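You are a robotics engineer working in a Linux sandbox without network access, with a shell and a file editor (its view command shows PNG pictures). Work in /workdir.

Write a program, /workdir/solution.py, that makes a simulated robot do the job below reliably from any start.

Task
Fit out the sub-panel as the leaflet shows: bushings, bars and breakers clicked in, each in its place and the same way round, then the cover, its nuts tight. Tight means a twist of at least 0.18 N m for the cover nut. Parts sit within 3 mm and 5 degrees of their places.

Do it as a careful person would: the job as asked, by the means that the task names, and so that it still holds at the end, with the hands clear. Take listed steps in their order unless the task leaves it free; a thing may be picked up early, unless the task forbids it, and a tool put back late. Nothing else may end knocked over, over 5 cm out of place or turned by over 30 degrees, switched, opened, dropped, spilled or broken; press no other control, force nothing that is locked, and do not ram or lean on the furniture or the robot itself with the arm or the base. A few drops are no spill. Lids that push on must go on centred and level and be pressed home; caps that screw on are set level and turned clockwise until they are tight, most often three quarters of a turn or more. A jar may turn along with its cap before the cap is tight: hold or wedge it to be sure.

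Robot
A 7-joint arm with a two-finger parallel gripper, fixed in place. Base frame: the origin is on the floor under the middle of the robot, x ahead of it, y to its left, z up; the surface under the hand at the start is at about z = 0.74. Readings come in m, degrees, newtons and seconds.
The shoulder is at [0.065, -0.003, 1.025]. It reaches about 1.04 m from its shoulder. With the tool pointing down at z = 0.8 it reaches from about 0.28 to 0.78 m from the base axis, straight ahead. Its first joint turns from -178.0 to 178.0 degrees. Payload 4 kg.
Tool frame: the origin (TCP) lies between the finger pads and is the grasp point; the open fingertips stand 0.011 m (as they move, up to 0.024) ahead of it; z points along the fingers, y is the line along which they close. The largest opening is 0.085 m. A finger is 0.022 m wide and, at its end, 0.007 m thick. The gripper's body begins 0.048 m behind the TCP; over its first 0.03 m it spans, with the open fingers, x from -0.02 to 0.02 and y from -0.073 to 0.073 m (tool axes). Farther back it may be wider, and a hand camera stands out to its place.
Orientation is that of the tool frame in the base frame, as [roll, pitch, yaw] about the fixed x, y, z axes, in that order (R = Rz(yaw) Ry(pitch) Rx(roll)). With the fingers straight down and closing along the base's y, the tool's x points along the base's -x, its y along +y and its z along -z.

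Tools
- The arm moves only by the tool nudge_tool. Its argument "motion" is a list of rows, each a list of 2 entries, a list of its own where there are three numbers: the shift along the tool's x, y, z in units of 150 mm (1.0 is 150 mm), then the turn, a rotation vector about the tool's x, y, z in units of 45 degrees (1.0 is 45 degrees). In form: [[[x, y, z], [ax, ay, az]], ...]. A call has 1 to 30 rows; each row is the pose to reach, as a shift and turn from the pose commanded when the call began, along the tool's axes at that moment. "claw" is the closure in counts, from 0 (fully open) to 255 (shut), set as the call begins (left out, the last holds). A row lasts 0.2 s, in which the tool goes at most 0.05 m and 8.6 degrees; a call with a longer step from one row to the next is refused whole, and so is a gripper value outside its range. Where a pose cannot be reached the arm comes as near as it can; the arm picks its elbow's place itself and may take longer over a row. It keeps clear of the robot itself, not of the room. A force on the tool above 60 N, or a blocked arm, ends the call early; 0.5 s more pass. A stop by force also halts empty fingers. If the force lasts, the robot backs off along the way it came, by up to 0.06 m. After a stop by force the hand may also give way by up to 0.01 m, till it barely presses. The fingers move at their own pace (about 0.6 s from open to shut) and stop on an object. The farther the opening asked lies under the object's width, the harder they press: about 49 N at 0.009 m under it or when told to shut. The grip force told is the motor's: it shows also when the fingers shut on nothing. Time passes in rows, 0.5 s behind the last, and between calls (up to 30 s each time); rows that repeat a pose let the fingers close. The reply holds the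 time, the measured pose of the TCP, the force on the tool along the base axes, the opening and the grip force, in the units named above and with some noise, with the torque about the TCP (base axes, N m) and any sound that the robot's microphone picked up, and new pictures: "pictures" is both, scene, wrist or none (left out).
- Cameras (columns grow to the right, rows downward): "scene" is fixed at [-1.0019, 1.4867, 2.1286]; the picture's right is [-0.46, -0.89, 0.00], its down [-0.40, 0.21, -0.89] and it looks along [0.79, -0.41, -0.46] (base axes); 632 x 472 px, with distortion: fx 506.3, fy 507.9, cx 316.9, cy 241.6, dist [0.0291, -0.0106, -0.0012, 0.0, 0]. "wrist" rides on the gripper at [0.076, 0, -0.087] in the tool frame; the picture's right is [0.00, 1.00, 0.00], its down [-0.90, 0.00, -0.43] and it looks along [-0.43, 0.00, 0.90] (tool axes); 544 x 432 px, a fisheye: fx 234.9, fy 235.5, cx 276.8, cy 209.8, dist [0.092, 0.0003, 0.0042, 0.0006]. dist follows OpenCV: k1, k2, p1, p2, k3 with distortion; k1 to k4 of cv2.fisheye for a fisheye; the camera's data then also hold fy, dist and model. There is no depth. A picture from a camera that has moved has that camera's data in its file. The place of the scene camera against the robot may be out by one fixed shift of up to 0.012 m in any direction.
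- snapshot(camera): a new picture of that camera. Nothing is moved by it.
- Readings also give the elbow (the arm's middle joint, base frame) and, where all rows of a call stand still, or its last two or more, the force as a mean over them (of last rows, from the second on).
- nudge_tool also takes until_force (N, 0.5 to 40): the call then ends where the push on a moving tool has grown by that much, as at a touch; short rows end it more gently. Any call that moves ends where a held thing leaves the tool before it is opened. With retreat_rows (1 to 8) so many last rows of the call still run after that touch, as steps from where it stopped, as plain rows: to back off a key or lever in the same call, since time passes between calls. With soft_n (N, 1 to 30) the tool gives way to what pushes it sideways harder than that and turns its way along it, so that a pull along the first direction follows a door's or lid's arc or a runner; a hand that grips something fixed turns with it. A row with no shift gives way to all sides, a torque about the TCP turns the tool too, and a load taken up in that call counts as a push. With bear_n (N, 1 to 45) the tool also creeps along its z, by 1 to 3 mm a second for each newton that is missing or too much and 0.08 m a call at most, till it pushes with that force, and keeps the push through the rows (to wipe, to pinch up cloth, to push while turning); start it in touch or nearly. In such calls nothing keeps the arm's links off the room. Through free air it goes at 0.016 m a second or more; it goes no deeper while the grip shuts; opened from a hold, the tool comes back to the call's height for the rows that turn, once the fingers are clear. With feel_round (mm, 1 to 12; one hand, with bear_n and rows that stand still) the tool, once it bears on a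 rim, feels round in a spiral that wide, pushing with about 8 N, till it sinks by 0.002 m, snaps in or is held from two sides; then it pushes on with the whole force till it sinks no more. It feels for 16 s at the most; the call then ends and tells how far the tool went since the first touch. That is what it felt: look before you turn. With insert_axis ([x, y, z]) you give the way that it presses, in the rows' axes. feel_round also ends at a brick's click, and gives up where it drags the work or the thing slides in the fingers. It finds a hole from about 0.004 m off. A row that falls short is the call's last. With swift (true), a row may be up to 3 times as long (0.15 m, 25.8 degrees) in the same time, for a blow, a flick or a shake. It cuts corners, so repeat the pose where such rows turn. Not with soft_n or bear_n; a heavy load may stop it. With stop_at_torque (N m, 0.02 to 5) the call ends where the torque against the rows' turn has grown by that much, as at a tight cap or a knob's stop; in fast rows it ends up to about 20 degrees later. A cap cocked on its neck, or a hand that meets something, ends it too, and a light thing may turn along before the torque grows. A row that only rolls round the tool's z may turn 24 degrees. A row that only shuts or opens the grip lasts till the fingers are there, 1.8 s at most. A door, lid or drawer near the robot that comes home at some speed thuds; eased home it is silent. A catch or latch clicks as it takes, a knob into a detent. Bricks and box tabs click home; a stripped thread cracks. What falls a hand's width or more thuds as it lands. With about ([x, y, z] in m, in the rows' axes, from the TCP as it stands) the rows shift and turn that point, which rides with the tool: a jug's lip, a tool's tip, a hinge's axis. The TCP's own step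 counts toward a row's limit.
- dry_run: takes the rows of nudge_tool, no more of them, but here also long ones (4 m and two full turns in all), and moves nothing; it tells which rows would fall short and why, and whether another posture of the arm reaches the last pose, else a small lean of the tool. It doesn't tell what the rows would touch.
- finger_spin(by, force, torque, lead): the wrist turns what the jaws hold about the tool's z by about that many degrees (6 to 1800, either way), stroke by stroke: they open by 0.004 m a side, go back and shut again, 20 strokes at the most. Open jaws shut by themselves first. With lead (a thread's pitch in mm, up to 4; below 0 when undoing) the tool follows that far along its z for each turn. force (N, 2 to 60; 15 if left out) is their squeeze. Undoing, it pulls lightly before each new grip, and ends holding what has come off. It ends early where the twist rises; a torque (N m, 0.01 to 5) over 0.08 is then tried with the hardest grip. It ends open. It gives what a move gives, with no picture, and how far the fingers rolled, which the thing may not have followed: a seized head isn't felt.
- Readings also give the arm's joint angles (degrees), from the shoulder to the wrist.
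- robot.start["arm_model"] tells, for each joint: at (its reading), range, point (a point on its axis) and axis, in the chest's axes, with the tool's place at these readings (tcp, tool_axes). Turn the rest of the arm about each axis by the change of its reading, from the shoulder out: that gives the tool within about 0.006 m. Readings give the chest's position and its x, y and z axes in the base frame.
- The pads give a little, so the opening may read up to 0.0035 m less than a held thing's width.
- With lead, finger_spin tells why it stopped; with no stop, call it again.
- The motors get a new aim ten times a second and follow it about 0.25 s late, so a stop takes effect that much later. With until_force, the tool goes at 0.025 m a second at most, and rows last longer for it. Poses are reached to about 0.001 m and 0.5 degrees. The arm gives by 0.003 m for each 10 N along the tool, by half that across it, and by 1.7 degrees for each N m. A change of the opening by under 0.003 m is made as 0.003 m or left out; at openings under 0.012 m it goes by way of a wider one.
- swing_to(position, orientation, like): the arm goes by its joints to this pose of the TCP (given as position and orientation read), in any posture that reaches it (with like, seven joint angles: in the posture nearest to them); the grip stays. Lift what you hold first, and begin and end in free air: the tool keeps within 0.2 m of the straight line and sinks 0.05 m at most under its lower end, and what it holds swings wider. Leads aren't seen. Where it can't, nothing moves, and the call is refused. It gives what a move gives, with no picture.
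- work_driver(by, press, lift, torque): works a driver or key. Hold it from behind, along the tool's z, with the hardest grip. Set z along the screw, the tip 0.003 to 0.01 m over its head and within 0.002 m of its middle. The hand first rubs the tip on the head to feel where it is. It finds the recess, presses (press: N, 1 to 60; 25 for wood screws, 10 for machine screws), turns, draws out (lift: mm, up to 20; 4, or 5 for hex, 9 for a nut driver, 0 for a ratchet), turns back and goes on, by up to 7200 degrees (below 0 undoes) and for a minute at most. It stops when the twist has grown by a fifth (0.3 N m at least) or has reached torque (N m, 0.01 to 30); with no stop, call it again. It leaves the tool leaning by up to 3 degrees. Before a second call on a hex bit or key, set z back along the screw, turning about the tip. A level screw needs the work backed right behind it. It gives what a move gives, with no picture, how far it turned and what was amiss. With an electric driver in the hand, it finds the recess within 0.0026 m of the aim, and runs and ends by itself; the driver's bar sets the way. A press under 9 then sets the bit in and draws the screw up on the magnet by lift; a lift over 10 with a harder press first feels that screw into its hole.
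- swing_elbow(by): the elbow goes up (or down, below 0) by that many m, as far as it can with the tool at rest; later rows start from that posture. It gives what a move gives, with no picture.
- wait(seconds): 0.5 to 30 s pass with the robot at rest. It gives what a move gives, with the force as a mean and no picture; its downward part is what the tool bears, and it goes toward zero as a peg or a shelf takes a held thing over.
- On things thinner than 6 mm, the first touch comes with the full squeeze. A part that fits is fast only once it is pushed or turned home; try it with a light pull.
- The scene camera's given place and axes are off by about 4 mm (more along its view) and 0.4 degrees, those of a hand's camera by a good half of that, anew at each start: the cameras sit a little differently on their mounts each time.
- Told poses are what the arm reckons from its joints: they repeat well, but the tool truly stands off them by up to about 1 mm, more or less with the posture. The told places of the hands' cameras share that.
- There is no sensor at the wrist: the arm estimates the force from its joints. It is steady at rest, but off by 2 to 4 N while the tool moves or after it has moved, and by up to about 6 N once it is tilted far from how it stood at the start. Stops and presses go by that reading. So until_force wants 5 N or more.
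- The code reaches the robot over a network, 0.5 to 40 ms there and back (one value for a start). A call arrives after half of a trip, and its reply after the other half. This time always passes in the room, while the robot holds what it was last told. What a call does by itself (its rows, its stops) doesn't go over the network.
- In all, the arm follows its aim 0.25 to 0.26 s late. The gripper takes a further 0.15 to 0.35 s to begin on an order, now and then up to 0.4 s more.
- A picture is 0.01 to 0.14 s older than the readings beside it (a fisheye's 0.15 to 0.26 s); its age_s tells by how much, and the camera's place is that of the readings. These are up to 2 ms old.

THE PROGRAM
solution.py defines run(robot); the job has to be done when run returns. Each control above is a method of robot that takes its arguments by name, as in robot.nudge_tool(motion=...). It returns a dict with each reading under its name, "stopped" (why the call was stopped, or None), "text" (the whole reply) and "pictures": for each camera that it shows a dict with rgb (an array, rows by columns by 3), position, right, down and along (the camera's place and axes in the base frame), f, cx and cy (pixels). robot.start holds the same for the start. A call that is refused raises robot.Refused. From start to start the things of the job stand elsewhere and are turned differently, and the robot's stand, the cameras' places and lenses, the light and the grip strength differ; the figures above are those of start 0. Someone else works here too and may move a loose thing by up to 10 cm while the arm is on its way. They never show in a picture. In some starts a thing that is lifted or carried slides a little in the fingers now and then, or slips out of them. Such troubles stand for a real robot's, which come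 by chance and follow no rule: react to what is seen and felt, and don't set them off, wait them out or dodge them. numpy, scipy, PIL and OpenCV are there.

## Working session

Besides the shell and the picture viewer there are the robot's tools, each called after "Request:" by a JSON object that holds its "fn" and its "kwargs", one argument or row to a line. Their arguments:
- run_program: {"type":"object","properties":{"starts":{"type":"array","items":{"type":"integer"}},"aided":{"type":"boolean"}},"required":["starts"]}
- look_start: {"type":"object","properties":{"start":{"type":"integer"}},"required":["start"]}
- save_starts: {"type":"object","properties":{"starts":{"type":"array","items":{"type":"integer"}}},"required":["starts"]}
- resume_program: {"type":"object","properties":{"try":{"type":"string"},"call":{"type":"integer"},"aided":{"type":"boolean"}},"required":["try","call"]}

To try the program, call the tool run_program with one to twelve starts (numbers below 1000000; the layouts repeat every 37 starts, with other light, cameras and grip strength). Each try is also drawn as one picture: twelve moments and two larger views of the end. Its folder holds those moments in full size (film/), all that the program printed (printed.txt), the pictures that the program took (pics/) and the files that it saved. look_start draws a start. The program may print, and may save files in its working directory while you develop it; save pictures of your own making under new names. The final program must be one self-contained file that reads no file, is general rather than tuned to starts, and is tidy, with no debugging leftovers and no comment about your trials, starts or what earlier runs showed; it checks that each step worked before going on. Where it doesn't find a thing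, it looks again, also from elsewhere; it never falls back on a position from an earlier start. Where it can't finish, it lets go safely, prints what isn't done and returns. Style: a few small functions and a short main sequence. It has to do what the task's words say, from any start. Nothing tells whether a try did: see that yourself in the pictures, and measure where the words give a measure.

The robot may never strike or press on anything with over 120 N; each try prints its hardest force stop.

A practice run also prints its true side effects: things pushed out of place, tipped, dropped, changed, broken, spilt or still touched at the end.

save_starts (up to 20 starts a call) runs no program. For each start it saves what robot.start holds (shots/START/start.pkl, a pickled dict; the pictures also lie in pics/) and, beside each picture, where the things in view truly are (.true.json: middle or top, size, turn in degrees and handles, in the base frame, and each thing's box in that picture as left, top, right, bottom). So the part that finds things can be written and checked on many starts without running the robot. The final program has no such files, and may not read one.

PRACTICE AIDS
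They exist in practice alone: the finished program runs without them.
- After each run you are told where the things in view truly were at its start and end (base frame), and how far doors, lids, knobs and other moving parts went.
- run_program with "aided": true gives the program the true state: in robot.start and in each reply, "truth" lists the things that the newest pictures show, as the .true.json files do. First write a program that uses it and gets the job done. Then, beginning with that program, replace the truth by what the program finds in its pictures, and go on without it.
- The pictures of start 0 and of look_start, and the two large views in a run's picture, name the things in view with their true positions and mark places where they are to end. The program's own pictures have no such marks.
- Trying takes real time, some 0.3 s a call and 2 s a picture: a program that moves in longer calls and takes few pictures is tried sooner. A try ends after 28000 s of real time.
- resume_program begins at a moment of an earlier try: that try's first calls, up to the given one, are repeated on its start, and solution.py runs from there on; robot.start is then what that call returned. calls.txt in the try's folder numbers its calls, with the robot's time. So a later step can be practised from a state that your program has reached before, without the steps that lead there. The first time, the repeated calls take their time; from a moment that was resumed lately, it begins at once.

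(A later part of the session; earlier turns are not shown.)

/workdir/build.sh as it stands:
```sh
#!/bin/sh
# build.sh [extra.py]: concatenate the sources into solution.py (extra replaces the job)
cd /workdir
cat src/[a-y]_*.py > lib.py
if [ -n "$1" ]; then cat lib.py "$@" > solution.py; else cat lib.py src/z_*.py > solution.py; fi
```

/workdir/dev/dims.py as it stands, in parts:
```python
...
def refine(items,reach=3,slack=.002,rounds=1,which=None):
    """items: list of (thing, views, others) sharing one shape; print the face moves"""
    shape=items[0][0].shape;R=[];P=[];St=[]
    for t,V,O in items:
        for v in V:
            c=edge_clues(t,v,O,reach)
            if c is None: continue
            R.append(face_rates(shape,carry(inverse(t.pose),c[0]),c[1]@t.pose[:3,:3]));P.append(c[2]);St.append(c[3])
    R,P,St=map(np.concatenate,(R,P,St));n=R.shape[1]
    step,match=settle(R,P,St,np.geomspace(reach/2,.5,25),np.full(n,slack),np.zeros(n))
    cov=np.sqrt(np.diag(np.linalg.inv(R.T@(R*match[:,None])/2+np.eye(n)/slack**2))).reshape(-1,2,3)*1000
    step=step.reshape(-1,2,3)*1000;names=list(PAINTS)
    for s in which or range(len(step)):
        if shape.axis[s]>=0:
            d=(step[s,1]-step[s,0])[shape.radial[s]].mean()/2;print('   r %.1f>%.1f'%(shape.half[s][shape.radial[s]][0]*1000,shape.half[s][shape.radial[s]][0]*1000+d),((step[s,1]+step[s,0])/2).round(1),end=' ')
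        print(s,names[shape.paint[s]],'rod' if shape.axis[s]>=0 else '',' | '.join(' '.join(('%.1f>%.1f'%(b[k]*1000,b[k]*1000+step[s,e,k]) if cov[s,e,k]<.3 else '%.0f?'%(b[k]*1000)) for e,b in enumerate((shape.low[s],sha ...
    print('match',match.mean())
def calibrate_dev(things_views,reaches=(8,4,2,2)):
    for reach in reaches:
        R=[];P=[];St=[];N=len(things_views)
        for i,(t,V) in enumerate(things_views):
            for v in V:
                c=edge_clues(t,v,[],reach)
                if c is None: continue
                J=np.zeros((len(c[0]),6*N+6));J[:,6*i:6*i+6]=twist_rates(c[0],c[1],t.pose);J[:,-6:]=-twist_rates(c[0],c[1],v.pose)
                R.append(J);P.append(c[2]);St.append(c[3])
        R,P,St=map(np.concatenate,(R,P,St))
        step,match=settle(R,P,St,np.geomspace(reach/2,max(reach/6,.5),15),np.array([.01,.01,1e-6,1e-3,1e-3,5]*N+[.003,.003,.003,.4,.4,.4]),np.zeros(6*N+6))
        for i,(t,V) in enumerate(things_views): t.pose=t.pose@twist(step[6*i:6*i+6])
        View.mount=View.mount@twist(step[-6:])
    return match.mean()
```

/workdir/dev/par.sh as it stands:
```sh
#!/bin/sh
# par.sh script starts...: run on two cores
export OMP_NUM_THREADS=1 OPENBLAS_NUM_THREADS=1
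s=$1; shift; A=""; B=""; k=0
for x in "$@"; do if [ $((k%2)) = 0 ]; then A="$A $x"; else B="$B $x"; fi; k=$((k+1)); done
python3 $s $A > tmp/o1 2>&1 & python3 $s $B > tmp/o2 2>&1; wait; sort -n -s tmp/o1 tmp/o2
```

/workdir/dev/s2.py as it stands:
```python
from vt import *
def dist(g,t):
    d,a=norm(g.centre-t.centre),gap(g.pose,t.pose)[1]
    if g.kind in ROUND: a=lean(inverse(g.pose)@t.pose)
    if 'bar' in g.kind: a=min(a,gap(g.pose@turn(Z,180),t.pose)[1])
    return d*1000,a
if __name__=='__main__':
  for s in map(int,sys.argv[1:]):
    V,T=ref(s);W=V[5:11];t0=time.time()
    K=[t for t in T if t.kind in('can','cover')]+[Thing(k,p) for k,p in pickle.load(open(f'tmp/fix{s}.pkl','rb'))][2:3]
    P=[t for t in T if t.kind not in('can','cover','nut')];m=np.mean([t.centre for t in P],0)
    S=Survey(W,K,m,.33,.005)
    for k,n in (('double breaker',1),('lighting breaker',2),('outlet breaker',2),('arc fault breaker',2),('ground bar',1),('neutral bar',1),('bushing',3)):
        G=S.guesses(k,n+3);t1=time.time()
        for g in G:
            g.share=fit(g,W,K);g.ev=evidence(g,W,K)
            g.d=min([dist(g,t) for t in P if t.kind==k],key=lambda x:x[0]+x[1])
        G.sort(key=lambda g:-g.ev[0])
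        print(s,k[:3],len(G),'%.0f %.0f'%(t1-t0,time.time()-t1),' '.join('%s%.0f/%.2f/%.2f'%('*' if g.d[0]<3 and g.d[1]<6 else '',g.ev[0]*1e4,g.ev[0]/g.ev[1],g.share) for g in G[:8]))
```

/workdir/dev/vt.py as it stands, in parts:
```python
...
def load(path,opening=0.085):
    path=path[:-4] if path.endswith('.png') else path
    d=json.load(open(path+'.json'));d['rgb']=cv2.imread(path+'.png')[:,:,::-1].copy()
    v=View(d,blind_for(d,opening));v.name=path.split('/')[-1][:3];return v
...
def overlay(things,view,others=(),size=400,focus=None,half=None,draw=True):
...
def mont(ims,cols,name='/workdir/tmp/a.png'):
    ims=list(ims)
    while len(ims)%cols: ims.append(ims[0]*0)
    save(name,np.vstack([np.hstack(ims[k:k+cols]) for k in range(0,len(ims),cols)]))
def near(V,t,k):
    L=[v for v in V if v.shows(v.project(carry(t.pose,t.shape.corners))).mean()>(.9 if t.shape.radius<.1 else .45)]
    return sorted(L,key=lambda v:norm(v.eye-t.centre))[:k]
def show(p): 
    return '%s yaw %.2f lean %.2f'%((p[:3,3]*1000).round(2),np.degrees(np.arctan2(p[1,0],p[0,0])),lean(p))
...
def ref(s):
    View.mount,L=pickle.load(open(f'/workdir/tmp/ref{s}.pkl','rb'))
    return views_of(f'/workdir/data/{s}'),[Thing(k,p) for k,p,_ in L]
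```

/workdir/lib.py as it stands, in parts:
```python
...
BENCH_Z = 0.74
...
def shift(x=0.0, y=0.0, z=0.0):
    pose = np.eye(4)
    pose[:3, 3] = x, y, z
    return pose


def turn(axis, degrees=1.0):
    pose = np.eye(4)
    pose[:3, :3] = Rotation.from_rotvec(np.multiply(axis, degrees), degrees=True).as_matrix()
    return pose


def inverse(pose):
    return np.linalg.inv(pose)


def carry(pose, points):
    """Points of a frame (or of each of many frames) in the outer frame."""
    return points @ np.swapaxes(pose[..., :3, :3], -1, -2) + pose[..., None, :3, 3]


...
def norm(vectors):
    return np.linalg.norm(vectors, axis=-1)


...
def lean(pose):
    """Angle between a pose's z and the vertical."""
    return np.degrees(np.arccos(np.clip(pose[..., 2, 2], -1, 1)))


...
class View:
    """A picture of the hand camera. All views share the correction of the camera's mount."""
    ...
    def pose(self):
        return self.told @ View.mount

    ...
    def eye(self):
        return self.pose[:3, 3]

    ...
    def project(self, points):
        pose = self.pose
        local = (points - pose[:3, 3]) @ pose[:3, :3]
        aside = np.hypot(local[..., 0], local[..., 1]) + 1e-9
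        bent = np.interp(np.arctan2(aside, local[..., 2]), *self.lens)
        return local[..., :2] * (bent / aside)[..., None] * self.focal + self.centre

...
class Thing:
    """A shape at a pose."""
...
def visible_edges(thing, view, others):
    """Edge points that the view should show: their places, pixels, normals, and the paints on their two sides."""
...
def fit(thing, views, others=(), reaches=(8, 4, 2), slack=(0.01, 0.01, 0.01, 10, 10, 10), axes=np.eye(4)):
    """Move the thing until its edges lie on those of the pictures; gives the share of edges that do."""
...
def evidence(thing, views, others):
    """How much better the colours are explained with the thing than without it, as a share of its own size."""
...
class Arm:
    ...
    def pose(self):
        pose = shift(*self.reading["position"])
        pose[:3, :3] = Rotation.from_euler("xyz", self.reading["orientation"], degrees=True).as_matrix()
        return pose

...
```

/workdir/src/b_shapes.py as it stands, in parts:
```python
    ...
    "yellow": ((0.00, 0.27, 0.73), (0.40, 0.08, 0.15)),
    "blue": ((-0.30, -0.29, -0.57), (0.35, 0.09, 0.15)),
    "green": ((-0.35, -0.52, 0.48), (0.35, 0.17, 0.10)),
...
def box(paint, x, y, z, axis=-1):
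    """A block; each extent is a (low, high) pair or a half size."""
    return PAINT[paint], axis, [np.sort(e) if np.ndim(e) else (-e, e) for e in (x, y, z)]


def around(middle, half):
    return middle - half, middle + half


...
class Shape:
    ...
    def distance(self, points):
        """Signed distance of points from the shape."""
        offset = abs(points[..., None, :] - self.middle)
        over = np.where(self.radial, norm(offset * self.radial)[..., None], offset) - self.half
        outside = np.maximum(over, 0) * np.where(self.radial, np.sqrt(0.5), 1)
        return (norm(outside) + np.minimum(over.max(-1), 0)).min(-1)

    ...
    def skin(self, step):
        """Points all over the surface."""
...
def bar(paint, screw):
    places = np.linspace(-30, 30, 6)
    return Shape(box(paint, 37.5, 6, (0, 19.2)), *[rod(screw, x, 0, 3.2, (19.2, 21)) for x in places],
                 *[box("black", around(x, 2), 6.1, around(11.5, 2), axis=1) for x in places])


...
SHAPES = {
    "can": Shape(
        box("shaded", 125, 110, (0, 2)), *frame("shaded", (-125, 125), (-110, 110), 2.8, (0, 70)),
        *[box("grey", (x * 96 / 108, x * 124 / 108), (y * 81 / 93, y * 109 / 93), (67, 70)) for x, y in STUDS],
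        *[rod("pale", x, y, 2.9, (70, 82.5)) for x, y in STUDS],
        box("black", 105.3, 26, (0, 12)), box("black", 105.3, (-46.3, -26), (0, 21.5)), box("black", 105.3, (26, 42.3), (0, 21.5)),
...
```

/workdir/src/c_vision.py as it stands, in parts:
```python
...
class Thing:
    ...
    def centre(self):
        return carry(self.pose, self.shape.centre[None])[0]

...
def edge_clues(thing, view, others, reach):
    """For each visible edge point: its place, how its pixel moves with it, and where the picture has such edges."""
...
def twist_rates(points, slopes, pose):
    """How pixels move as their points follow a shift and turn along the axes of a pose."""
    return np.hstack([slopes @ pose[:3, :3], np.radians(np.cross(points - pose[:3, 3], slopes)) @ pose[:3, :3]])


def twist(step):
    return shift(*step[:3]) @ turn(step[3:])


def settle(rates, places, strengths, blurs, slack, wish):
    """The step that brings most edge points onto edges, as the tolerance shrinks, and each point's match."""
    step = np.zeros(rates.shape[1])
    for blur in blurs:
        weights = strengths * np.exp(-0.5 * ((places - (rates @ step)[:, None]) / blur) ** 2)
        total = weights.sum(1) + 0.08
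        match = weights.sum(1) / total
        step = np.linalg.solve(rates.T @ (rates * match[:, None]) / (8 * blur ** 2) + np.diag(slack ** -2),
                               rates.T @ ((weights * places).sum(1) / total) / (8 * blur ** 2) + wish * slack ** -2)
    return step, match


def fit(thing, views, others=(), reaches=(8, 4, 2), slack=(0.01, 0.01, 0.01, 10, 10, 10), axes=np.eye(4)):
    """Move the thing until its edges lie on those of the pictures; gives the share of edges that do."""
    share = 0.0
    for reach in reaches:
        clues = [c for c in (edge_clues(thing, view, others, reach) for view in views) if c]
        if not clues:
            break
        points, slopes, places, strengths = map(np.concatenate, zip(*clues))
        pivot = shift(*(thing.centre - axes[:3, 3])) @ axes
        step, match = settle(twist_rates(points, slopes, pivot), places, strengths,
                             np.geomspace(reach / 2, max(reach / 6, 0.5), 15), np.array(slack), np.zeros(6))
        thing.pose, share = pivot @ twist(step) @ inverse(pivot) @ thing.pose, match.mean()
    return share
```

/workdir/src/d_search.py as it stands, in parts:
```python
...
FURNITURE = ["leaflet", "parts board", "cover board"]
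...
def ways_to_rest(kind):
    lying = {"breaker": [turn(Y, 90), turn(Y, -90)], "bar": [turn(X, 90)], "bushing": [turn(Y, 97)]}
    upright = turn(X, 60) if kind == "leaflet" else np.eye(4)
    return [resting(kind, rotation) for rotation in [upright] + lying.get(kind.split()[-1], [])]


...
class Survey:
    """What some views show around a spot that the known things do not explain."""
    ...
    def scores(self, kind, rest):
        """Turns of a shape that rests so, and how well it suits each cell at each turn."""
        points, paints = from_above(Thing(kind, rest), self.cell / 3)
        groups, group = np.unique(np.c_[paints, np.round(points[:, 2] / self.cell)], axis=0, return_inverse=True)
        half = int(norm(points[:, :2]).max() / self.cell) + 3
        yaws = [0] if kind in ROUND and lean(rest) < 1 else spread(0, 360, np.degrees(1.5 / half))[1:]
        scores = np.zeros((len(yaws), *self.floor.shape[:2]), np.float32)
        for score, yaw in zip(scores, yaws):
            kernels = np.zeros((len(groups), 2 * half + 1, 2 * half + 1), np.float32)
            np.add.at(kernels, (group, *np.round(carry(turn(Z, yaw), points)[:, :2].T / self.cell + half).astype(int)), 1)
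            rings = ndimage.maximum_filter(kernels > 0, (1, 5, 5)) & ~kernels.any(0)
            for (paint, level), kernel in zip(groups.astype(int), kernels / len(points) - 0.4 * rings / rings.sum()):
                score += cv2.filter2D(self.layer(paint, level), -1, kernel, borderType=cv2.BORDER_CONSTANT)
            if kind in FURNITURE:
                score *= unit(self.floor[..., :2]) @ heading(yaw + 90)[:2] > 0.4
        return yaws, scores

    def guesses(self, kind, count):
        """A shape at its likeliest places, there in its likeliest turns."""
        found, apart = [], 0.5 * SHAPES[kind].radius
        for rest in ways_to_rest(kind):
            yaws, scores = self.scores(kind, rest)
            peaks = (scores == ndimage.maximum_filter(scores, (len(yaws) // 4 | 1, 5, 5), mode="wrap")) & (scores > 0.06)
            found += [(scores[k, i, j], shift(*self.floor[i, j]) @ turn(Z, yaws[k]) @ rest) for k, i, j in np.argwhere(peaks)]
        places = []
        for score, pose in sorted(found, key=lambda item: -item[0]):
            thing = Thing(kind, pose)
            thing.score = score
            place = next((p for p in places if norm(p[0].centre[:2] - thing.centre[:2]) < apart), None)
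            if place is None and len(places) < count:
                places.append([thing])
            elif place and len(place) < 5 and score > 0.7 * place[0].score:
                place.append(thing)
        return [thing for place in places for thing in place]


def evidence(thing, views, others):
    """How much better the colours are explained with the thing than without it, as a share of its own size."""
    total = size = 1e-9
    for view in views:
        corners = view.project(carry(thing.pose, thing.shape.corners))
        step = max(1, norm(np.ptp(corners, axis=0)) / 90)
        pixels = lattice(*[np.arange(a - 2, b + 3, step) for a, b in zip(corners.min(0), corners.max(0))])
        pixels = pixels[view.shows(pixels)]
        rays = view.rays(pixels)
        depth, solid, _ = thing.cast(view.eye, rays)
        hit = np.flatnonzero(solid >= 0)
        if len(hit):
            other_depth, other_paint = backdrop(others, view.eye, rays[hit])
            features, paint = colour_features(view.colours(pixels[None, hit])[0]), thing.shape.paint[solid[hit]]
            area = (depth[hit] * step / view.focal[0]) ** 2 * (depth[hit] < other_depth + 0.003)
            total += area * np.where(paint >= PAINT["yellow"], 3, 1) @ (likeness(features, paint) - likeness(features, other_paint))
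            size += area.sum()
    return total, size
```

View /workdir/tmp/a.png

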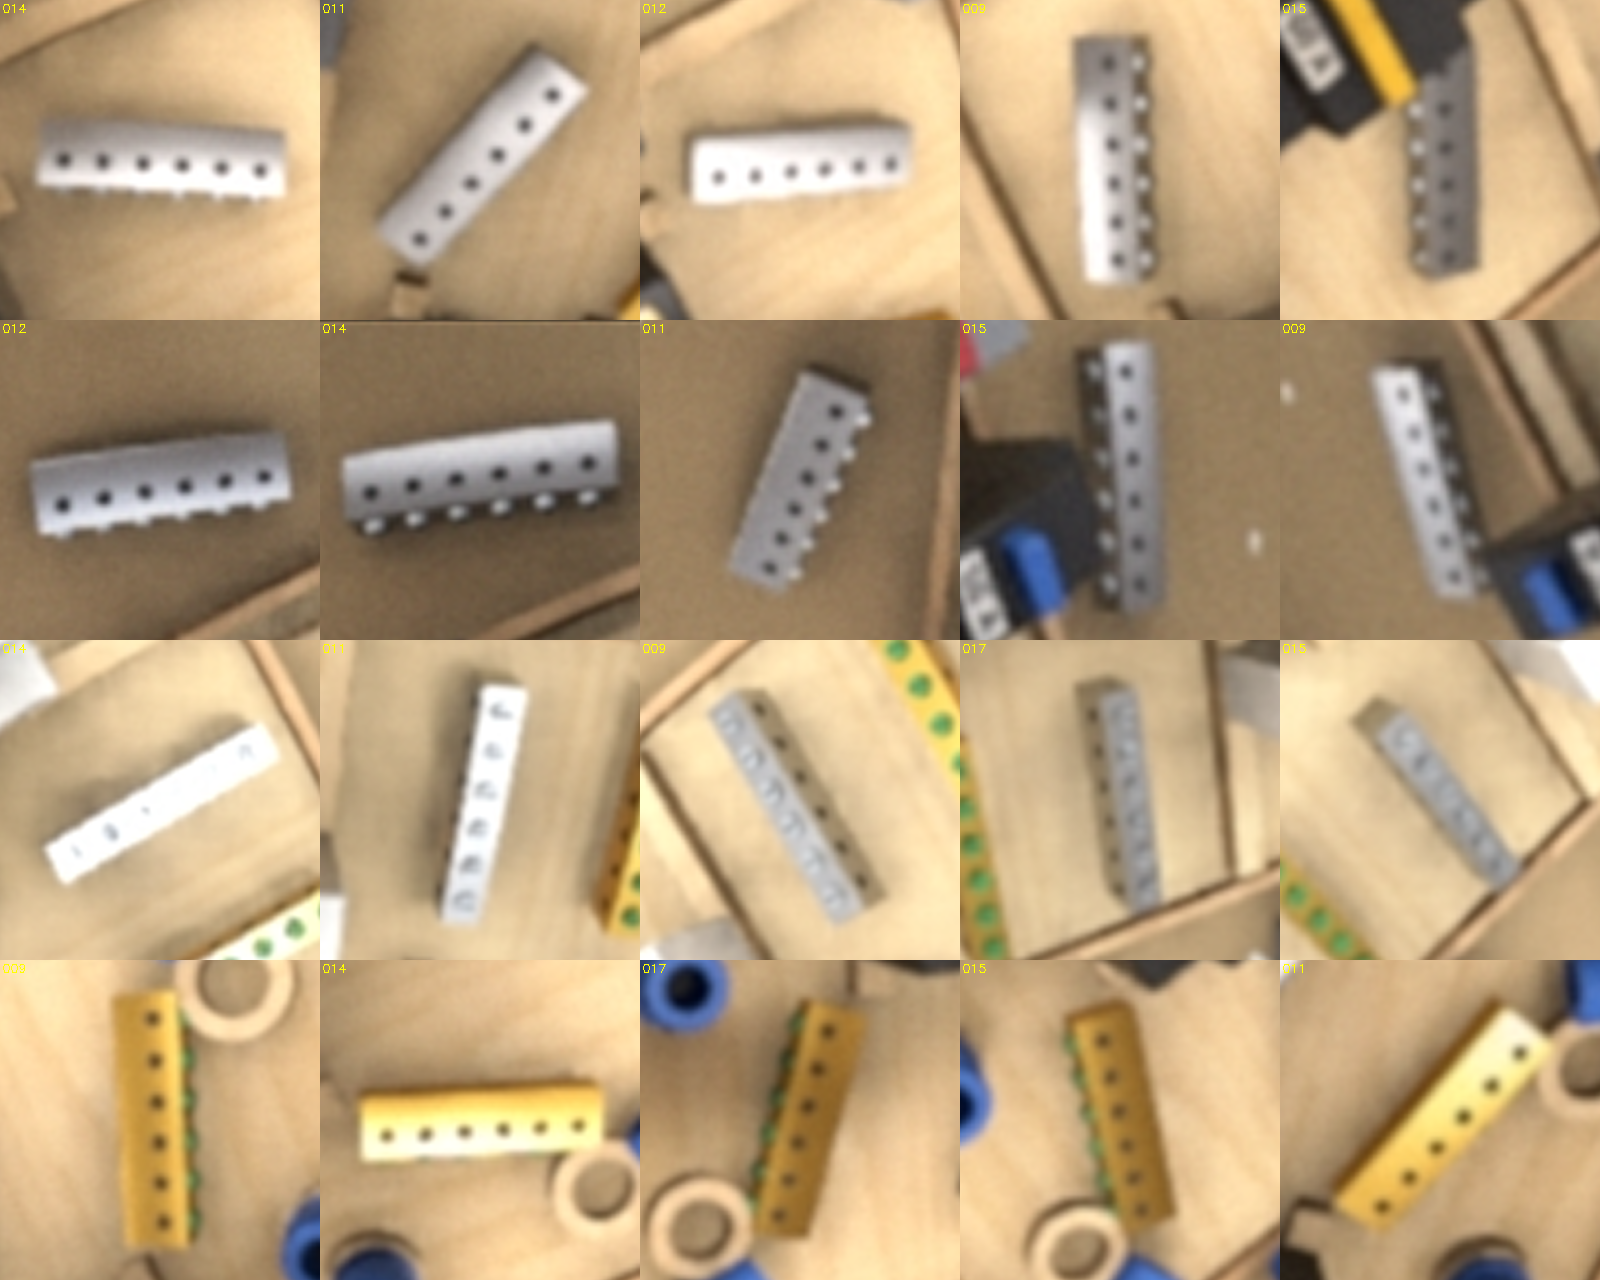

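```bash
cd /workdir && python3 - <<'E'
s=open('src/b_shapes.py').read()
s=s.replace('''    "blue": (''','''    "hole": ((-0.70, 0.08, 0.10), (0.40, 0.15, 0.25)),
    "blue": (''')
s=s.replace('''box("black", around(x, 2), 6.1, around(11.5, 2), axis=1)''','''box("hole", around(x, 1.9), 6.1, around(13, 1.9), axis=1)''')
open('src/b_shapes.py','w').write(s)
E
./build.sh dev/exlib.py; cat > dev/b3.py <<'E'
from dims import *
items=[]
for s in range(25):
    V,T=ref(s)
    for t in T:
        if 'bar' in t.kind and lean(t.pose)>80:
            W=near(V,t,5);O=[o for o in T if o is not t]
            u=Thing(t.kind,t.pose@shift(z=.0096)@turn(X,180)@shift(z=-.0096));r=[]
            for g in (t,u): g.share=fit(g,W,O,reaches=(4,2,2));g.ev=evidence(g,W,O)[0]*1e4
            print(s,t.kind[:2],'%.0f/%.2f %.0f/%.2f'%(t.ev,t.share,u.ev,u.share),end=' | ')
            for v in W: v.told=v.told
            import copy
            W=[copy.copy(v) for v in W]
            for v in W: v.told=v.pose
            b=max((t,u),key=lambda g:g.ev*g.share);b.shape=SHAPES['neutral bar']
            if t.kind[0]=='n': items.append((b,W,O))
print();View.mount=np.eye(4);refine(items,which=[0,1,2,7,8,9,12])
E
python3 dev/b3.py
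```

```text
0 ne 53/0.44 51/0.35 | 0 gr 44/0.51 42/0.44 | 1 ne 60/0.63 55/0.50 | 2 ne 55/0.50 50/0.36 | 4 ne 54/0.57 50/0.45 | 5 gr 42/0.47 38/0.39 | 6 ne 55/0.62 49/0.47 | 7 gr 48/0.52 43/0.46 | 8 gr 40/0.56 37/0.43 | 9 gr 38/0.48 33/0.39 | 12 ne 59/0.64 53/0.51 | 13 gr 44/0.54 39/0.39 | 13 ne 63/0.62 55/0.47 | 14 gr 37/0.60 34/0.46 | 14 ne 46/0.57 40/0.44 | 16 gr 57/0.48 53/0.44 | 16 ne 52/0.47 50/0.36 | 17 gr 46/0.54 44/0.46 | 20 ne 48/0.64 41/0.49 | 21 ne 57/0.43 57/0.31 | 22 ne 60/0.58 56/0.49 | 24 ne 55/0.55 51/0.50 | 
0 pale  -37.5>-37.6 37.5>37.7 | -6.0>-5.8 6.0>6.0 | 0.0>-0.2 19.2>19.7
   r 3.2>2.5 [-0.4  2.6 -0. ] 1 pale rod -33? -27? | -3? 3? | 19.2>19.2 21.0>21.0
   r 3.2>2.3 [-0.4  2.6 -0. ] 2 pale rod -21? -15? | -3? 3? | 19.2>19.1 21.0>21.0
   r 1.9>1.9 [ 0.   0.  -0.5] 7 hole rod -32? -28? | -6? 6? | 11? 15?
   r 1.9>1.9 [ 0.   0.  -0.5] 8 hole rod -20? -16? | -6? 6? | 11? 15?
   r 1.9>1.9 [ 0.   0.  -0.5] 9 hole rod -8? -4? | -6? 6? | 11? 15?
   r 1.9>1.9 [ 0.1 -0.  -0.5] 12 hole rod 28? 32? | -6? 6? | 11? 15?
match 0.5781509680325675
```

```bash
cd /workdir && python3 - <<'E'
s=open('src/b_shapes.py').read()
s=s.replace("around(13, 1.9)","around(12.6, 1.9)").replace("(0, 19.2)","(0, 19.6)").replace("3.2, (19.2, 21)","3, (19.6, 21.2)")
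open('src/b_shapes.py','w').write(s)
s=open('src/d_search.py').read()
s=s.replace("            thing.score = score\n","").replace("places.append([thing])","places.append([(score, thing)])").replace("p[0].centre[:2]","p[0][1].centre[:2]").replace("place[0].score","place[0][0]").replace("place.append(thing)","place.append((score, thing))").replace("for place in places for thing in place]","for place in places for _, thing in place]")
s+='''

def overlap(thing, other):
    """The share of a thing's surface that lies deep inside another."""
    if norm(thing.centre - other.centre) > thing.shape.radius + other.shape.radius:
        return 0.0
    points = carry(inverse(other.pose) @ thing.pose, thing.shape.skin(thing.shape.radius / 8))
    return np.mean(other.shape.distance(points) < -0.003)


def merit(thing, views, others):
    """How much speaks for a thing, after it is fitted once more; zero if too little does."""
    share = fit(thing, views, others, reaches=(3, 2), **freedom(thing))
    gain, size = evidence(thing, views, others)
    sound = share > 0.2 and gain > (0.02 if thing.kind in FURNITURE else 0.15) * size
    return sound * gain * share * all(overlap(thing, other) < 0.1 for other in others)


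def freedom(thing):
    """The can and the boards can only slide on the bench."""
    flat = thing.kind == "can" or "board" in thing.kind
    return {"slack": (0.01, 0.01, 1e-6, 1e-3, 1e-3, 5)} if flat else {}


def discover(kinds, views, things, middle, reach):
    """Such things of the listed kinds as the views show around a spot, besides the known ones."""
    kinds, found = list(kinds), []
    survey = Survey(views, things, middle, reach, np.clip(min(SHAPES[k].radius for k in kinds) / 15, 0.005, 0.015))
    guesses = [guess for kind in dict.fromkeys(kinds) for guess in survey.guesses(kind, kinds.count(kind) + 3)]
    for guess in guesses:
        if freedom(guess):
            guess.pose[2, 3] = BENCH_Z
        fit(guess, views, things, reaches=(8, 5), **freedom(guess))
    merits = {guess: merit(guess, views, things) for guess in guesses}
    while kinds and any(merits.values()):
        best = max(merits, key=merits.get)
        merits.pop(best)
        found.append(best)
        kinds.remove(best.kind)
        merits = {guess: merit(guess, views, things + found) if norm(guess.centre - best.centre) < 2.5 * best.shape.radius else old
                  for guess, old in merits.items() if old and guess.kind in kinds}
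    return found
'''
open('src/d_search.py','w').write(s)
s=open('src/c_vision.py').read()
s+='''

def calibrate(can, views):
    """Fit the can and the camera's mount together."""
    slack = np.array([0.01, 0.01, 1e-6, 1e-3, 1e-3, 5, 0.003, 0.003, 0.003, 0.4, 0.4, 0.4])
    for reach in (8, 4, 2, 2):
        clues = [(view, *edge_clues(can, view, [], reach)) for view in views]
        rates = [np.hstack([twist_rates(points, slopes, can.pose), -twist_rates(points, slopes, view.pose)])
                 for view, points, slopes, _, _ in clues]
        places, strengths = (np.concatenate(column) for column in list(zip(*clues))[3:])
        step, match = settle(np.vstack(rates), places, strengths, np.geomspace(reach / 2, max(reach / 6, 0.5), 15), slack)
        can.pose, View.mount = can.pose @ twist(step[:6]), View.mount @ twist(step[6:])
    return match.mean()
'''
s=s.replace("blurs, slack, wish):","blurs, slack):").replace(" + wish * slack ** -2)",")").replace(", np.array(slack), np.zeros(6))",", np.array(slack))")
open('src/c_vision.py','w').write(s)
E
sed -i 's/,np.zeros(n))/)/; s/,np.zeros(6\*N+6))$/)/' dev/dims.py; sed -i 's/J=np.zeros((len(c\[0\]),6\*N+6))/J=np.zeros((len(c[0]),6*N+6))/' dev/dims.py
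./build.sh dev/exlib.py
cat > dev/s3.py <<'E'
from s2 import *
PARTS=['double breaker']+['lighting breaker','outlet breaker','arc fault breaker']*2+['ground bar','neutral bar']+['bushing']*3
for s in map(int,sys.argv[1:]):
    V,T=ref(s);t0=time.time();K=[];mid=np.array([.4,.25])
    for ks in (['can'],['cover'],['leaflet'],['parts board','cover board']): K+=discover(ks,V[1:5],K,mid,.75)
    t1=time.time();P=[t for t in T if t.kind not in('can','cover','nut')];m=np.mean([t.centre for t in P],0)
    want=list(PARTS);rounds=0
    for r in range(3):
        F=discover(want,V[5:11],K,m,.33);K+=F;rounds+=1
        for f in F: want.remove(f.kind)
        if not want or not F: break
    t2=time.time();K+=discover(['nut']*4,V[16:19],K,[t for t in K if t.kind=='cover'][0].centre,.35)
    out=[]
    for t in T:
        d=min([dist(g,t) for g in K if g.kind==t.kind] or [(999,999)],key=lambda x:x[0]+x[1])
        if d[0]>2.5 or d[1]>4: out.append('%s(%.1f %.0f ln%.0f)'%(t.kind,*d,lean(t.pose)))
    b=['%s %.0f'%(t.kind[0],np.degrees(np.arctan2(t.pose[1,0],t.pose[0,0]))) for t in K if t.kind in FURNITURE]
    print(s,len(K),rounds,'%.0f %.0f %.0f'%(t1-t0,t2-t1,time.time()-t2),b,out,flush=True)
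    pickle.dump((View.mount,[(t.kind,t.pose,0) for t in K]),open(f'tmp/det{s}.pkl','wb'))
E
dev/par.sh dev/s3.py $(seq 0 24)
```

```text
0 21 1 10 22 0 ['l -57', 'c -45', 'p -45'] ['nut(3.1 7 ln3)', 'nut(2.7 13 ln4)']
1 21 1 13 25 0 ['l -98', 'c -80', 'p -90'] ['nut(1.0 9 ln2)']
2 21 1 11 24 0 ['l -38', 'c -45', 'p -45'] ['lighting breaker(0.1 180 ln90)', 'neutral bar(0.7 6 ln89)']
3 18 3 11 23 0 ['l -51', 'c -46'] ['arc fault breaker(209.0 143 ln1)', 'outlet breaker(227.5 10 ln1)', 'neutral bar(360.8 139 ln2)', 'nut(4.1 36 ln32)']
4 21 1 11 21 0 ['l -43', 'c -45', 'p -45'] []
5 21 2 11 22 0 ['l -43', 'c -39', 'p -45'] ['neutral bar(126.3 84 ln1)']
6 20 1 11 20 0 ['l -87', 'c -90'] ['outlet breaker(3.0 17 ln91)']
7 21 1 13 22 0 ['l -104', 'c -79', 'p -90'] ['nut(0.3 4 ln2)', 'neutral bar(0.8 5 ln1)']
8 21 1 11 22 0 ['l -86', 'c -90', 'p -90'] ['neutral bar(0.8 5 ln3)', 'nut(1.2 4 ln3)']
9 20 1 12 20 0 ['l -58', 'c -43'] ['nut(2.5 2 ln3)', 'neutral bar(385.6 106 ln3)']
10 21 1 10 23 0 ['l -50', 'p -45', 'c -48'] ['nut(1.2 7 ln4)']
11 21 1 12 20 0 ['l -96', 'c -90', 'p -91'] ['nut(2.6 2 ln3)', 'neutral bar(1.1 5 ln7)', 'nut(1.3 6 ln2)']
12 21 1 14 22 0 ['l -104', 'c -94', 'p -90'] ['arc fault breaker(155.7 0 ln1)']
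13 21 1 12 25 0 ['l -80', 'c -90', 'p -90'] ['lighting breaker(0.3 180 ln91)', 'neutral bar(0.6 8 ln94)']
14 21 1 14 23 0 ['l -91', 'c -90', 'p -90'] []
15 21 1 13 24 0 ['l -96', 'c -91', 'p -90'] []
16 21 1 12 19 0 ['l -97', 'c -85', 'p -93'] ['nut(2.1 11 ln2)', 'ground bar(1.7 10 ln89)']
17 21 1 11 24 0 ['l -96', 'c -89', 'p -89'] ['lighting breaker(0.7 173 ln95)']
18 21 1 12 23 0 ['l -94', 'c -90', 'p -90'] []
19 21 1 11 23 0 ['l -99', 'c -96', 'p -90'] []
20 21 1 12 20 0 ['l -78', 'c -86', 'p -91'] []
21 21 1 12 21 0 ['l -83', 'c -90', 'p -90'] ['neutral bar(1.3 6 ln95)']
22 21 2 13 23 0 ['l -95', 'c -90', 'p -90'] ['ground bar(1.0 5 ln7)', 'nut(1.5 6 ln2)']
23 19 1 9 18 0 ['l -41', 'c -39'] ['nut(1.4 5 ln3)', 'nut(62.1 15 ln8)']
24 21 1 12 23 0 ['l -86', 'c -91', 'p -90'] ['nut(1.0 7 ln3)']
```

```bash
cd /workdir && cat >> dev/vt.py <<'E'
def det(s):
    View.mount,L=pickle.load(open(f'/workdir/tmp/det{s}.pkl','rb'))
    return [Thing(k,p) for k,p,_ in L]
def drawn(v,K,which=None):
    im=v.rgb.copy()
    for t in K if which is None else which:
        if t.kind not in FURNITURE+['can','cover'] or which is not None:
            for q in visible_edges(t,v,[o for o in K if o is not t])[1]: cv2.circle(im,(int(q[0]*16),int(q[1]*16)),6,(255,0,255),-1,cv2.LINE_AA,4)
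            cv2.putText(im,t.kind[:2],v.project(t.centre).astype(int),0,.45,(0,255,255),1)
    return im
E
cat > dev/v5.py <<'E'
from vt import *
ims=[]
for s in (3,5,12):
    V,T=ref(s);K=det(s);ims+=[drawn(V[i],K)[:330] for i in (5,7,8)]
mont(ims,3)
E
python3 dev/v5.py
```

```text
(no output)
```

View /workdir/tmp/a.png

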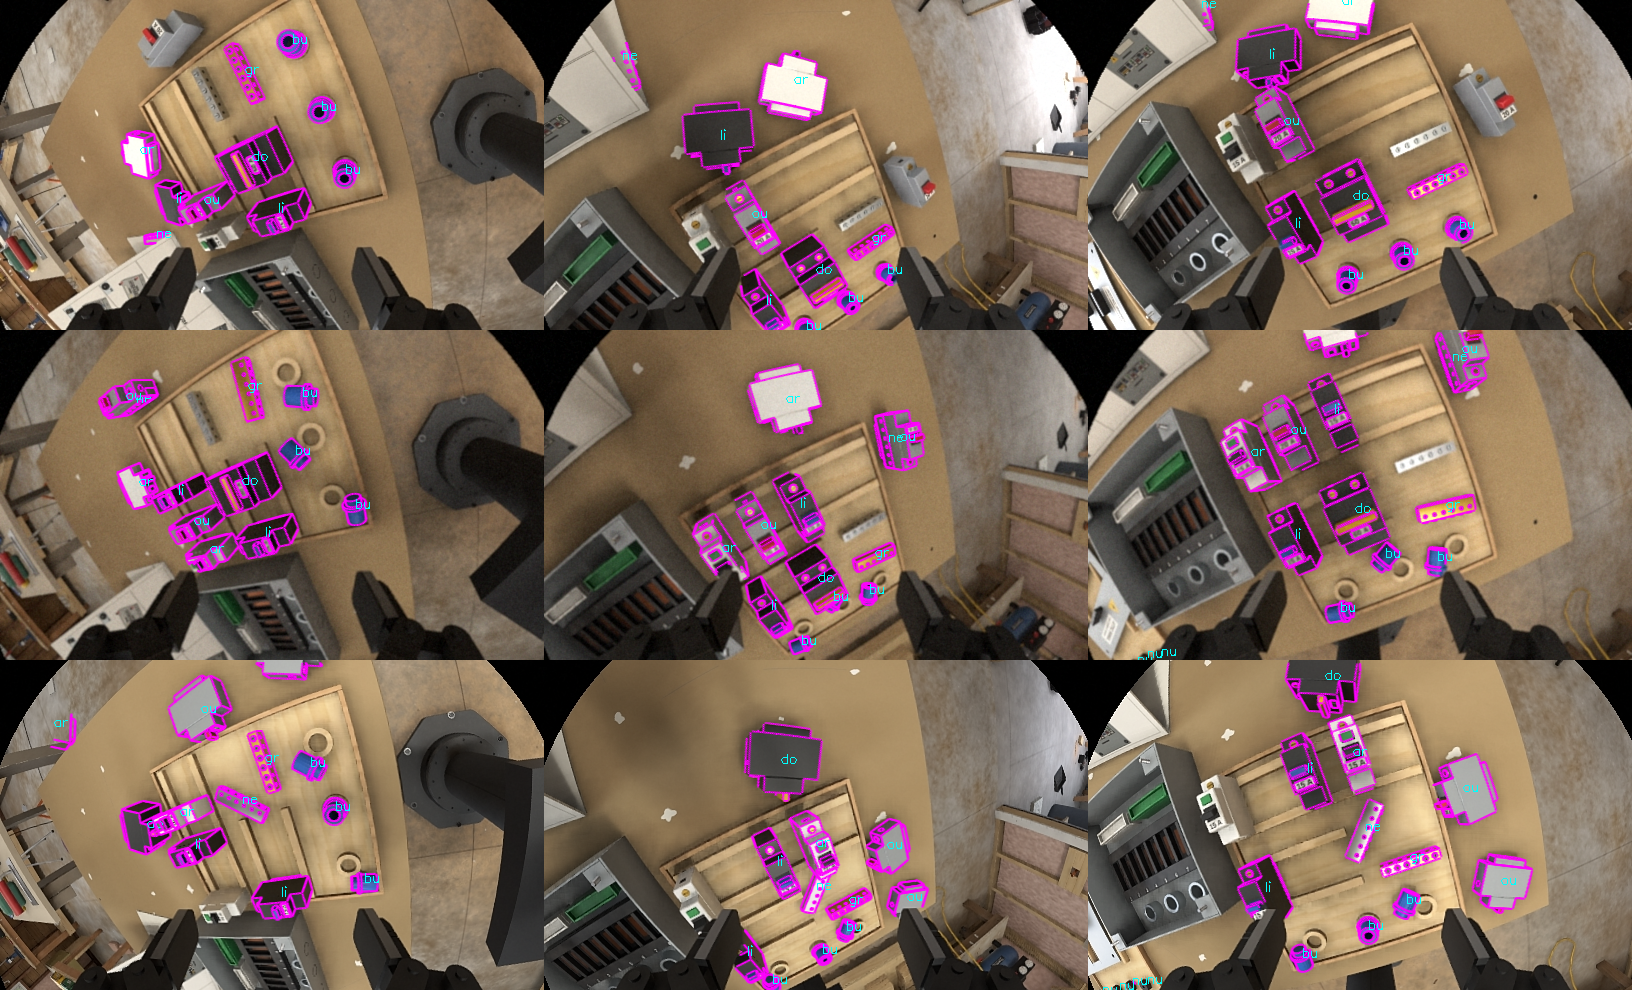

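```bash
cd /workdir && python3 - <<'E'
s=open('src/d_search.py').read()
s=s.replace("- 0.4 * rings","- 0.8 * rings")
a=s.index("    def guesses");b=s.index("def evidence")
s=s[:a]+'''    def guesses(self, kind, rest, count):
        """A shape that rests so at its likeliest places, there in its likeliest turns."""
        yaws, scores = self.scores(kind, rest)
        best, found = scores.max(0), []
        peaks = (scores == ndimage.maximum_filter(scores, (len(yaws) // 4 | 1, 5, 5), mode="wrap"))
        for _ in range(count):
            cell = np.unravel_index(best.argmax(), best.shape)
            near = norm(self.floor - self.floor[cell]) < 0.5 * SHAPES[kind].radius
            for k, i, j in np.argwhere(peaks & near & (scores > max(0.75 * best[cell], 0.06 if kind in FURNITURE else 0.3)))[:8]:
                found.append(Thing(kind, shift(*self.floor[i, j]) @ turn(Z, yaws[k]) @ rest))
                found[-1].score = scores[k, i, j]
            best[near] = peaks[:, near] = 0
        return found


'''+s[b:]
s=s.replace("for guess in survey.guesses(kind, kinds.count(kind) + 3)]","for rest in ways_to_rest(kind)\n               for guess in survey.guesses(kind, rest, len(kinds) + 3)]")
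s=s.replace("        merits.pop(best)\n","        best.merit=merits.pop(best);best.n=len(guesses)\n")
open('src/d_search.py','w').write(s)
s=open('dev/s3.py').read()
a=s.index("    want=list");b=s.index("    t2=")
s=s[:a]+'''    rounds=[]
    for grp in (PARTS[:7],PARTS[7:]):
        F=discover(grp,V[5:11],K,m,.33);K+=F;rounds.append(F[0].n)
'''+s[b:]
s=s.replace("b,out,flush","b,out,'min score',min((round(float(t.score),2),t.kind) for t in K if t.kind not in FURNITURE),flush")
s=s.replace("d[1]>4","d[1]>(12 if t.shape.radius<.05 else 4)")
open('dev/s3.py','w').write(s)
E
./build.sh dev/exlib.py; dev/par.sh dev/s3.py 2 3 5 6 9 12 13 17 23 22
```

```text
2 21 [138, 34] 9 35 0 ['l -38', 'c -45', 'p -45'] [] min score (0.55, 'arc fault breaker')
3 20 [163, 30] 9 28 0 ['l -51', 'c -46'] ['neutral bar(349.9 136 ln2)', 'nut(4.1 36 ln32)', 'arc fault breaker(0.1 180 ln89)'] min score (0.45, 'bushing')
5 21 [115, 39] 9 28 0 ['l -43', 'c -39', 'p -45'] [] min score (0.52, 'lighting breaker')
6 20 [143, 32] 12 26 0 ['l -87', 'c -90'] ['outlet breaker(3.0 17 ln91)'] min score (0.51, 'arc fault breaker')
9 20 [101, 24] 8 24 0 ['l -58', 'c -43'] ['nut(2.5 2 ln3)'] min score (0.52, 'can')
12 21 [113, 38] 11 28 0 ['l -104', 'c -94', 'p -90'] [] min score (0.43, 'arc fault breaker')
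13 21 [116, 30] 10 31 0 ['l -80', 'c -90', 'p -90'] [] min score (0.51, 'lighting breaker')
17 21 [152, 34] 9 33 0 ['l -96', 'c -89', 'p -89'] ['neutral bar(329.3 134 ln7)', 'lighting breaker(0.7 173 ln95)'] min score (0.53, 'arc fault breaker')
22 21 [115, 35] 10 27 0 ['l -95', 'c -90', 'p -90'] [] min score (0.44, 'can')
23 19 [134, 31] 7 24 0 ['l -41', 'c -39'] ['nut(62.1 15 ln8)'] min score (0.48, 'lighting breaker')
```

```bash
cd /workdir && cat > dev/s4.py <<'E'
from s2 import *
for s in (3,6,9,23):
    V,T=ref(s);K=[t for t in det(s) if t.kind in('can','cover','leaflet','cover board')];W=V[1:5]
    S=Survey(W,K,np.array([.4,.25]),.75,.0135);k='parts board'
    G=S.guesses(k,ways_to_rest(k)[0],4);o=[]
    for g in G:
        g.pose[2,3]=.74;fit(g,W,K,reaches=(8,5),**freedom(g));sh=fit(g,W,K,reaches=(3,2),**freedom(g));e=evidence(g,W,K)
        o.append('%.2f/%.2f/%.3f/%.0f/ov%.2f'%(g.score,sh,e[0]/e[1],np.degrees(np.arctan2(g.pose[1,0],g.pose[0,0])),max(overlap(g,o) for o in K)))
    print(s,o)
for s in (3,17):
    V,T=ref(s);K=[t for t in det(s) if t.kind not in('neutral bar',)];W=V[5:11]
    t=[t for t in T if t.kind=='neutral bar'][0];b=[t for t in det(s) if t.kind=='neutral bar'][0]
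    for g in (t,b): print(s,fit(g,W,K,reaches=(3,2)),evidence(g,W,K),show(g.pose))
    S=Survey(W,K,t.centre,.33,.005)
    for r in ways_to_rest(t.kind): print(['%.2f/%.0f'%(g.score,norm(g.centre-t.centre)*1000) for g in S.guesses(t.kind,r,8)])
ims=[]
for s,k in ((17,'lighting breaker'),(3,'arc fault breaker'),(6,'outlet breaker'),(23,'nut')):
    V,T=ref(s);K=det(s)
    t=max([t for t in T if t.kind==k],key=lambda t:min(sum(dist(g,t)) for g in K if g.kind==k));g=min([g for g in K if g.kind==k],key=lambda g:norm(g.centre-t.centre))
    W=near(V,t,2);ims+=[overlay([x],v,[],size=300,focus=t) for v in W for x in (t,g)]+[overlay([t],W[0],size=300,draw=False,half=60)]
mont(ims,5)
E
python3 dev/s4.py
```

```text
3 ['0.15/0.28/-0.020/44/ov0.00', '0.15/0.25/-0.040/-46/ov0.00', '0.13/0.09/0.018/17/ov0.00', '0.14/0.09/0.109/42/ov0.00', '0.12/0.08/0.004/-82/ov0.00', '0.12/0.08/0.082/-62/ov0.00', '0.12/0.08/0.166/9/ov0.00', '0.12/0.06/0.135/82/ov0.00', '0.11/0.22/-0.007/-135/ov0.00', '0.12/0.40/0.014/-45/ov0.00']
6 ['0.19/0.37/0.001/-91/ov0.00', '0.17/0.25/-0.039/0/ov0.00', '0.16/0.43/0.018/-90/ov0.00', '0.13/0.12/-0.032/-59/ov0.00', '0.12/0.15/-0.063/-1/ov0.00', '0.12/0.06/0.087/56/ov0.00', '0.11/0.04/0.085/-8/ov0.00']
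9 ['0.13/0.27/-0.037/47/ov0.00', '0.12/0.17/-0.074/-41/ov0.00', '0.11/0.13/-0.092/-14/ov0.00', '0.12/0.11/0.090/45/ov0.00', '0.11/0.10/0.060/-37/ov0.00', '0.10/0.19/-0.005/-135/ov0.00', '0.10/0.35/0.022/-45/ov0.00', '0.09/0.12/0.064/45/ov0.00']
23 ['0.18/0.25/-0.002/-39/ov0.00', '0.11/0.16/-0.034/-135/ov0.00', '0.14/0.33/-0.007/-45/ov0.00', '0.10/0.03/0.113/178/ov0.00', '0.10/0.03/0.100/-178/ov0.00', '0.11/0.03/0.110/-93/ov0.00', '0.10/0.04/0.070/-77/ov0.00', '0.10/0.04/0.046/1/ov0.00', '0.09/0.07/0.096/45/ov0.00', '0.10/0.08/0.001/-53/ov0.00', '0.10/0.04/0.028/-38/ov0.00']
3 0.5021371064845696 (np.float64(0.002851087898267984), np.float64(0.00787312243680537)) [733.69 163.71 746.57] yaw -45.12 lean 1.92
3 0.5044639782804339 (np.float64(0.0034193868926285383), np.float64(0.004893480107751397)) [811.3  507.27 751.47] yaw 38.20 lean 127.99
['0.83/4', '0.82/4', '0.50/312', '0.50/312', '0.41/191', '0.42/191', '0.39/370', '0.37/370']
['0.50/9', '0.53/8', '0.49/205', '0.47/211', '0.47/219', '0.45/323', '0.38/322']
17 0.4939944472014781 (np.float64(0.0028943507184441787), np.float64(0.00847122173031707)) [ 532.67 -255.07  747.19] yaw -89.33 lean 10.27
17 0.4249873540988227 (np.float64(0.004340517159324271), np.float64(0.007398272031898852)) [825.07 -85.62 750.64] yaw -6.44 lean 132.55
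['1.00/4', '0.97/4', '0.44/305', '0.43/305', '0.44/327', '0.44/327']
['0.63/10', '0.61/9', '0.41/329', '0.54/329', '0.43/310', '0.52/311', '0.39/390', '0.33/383', '0.39/355']
```

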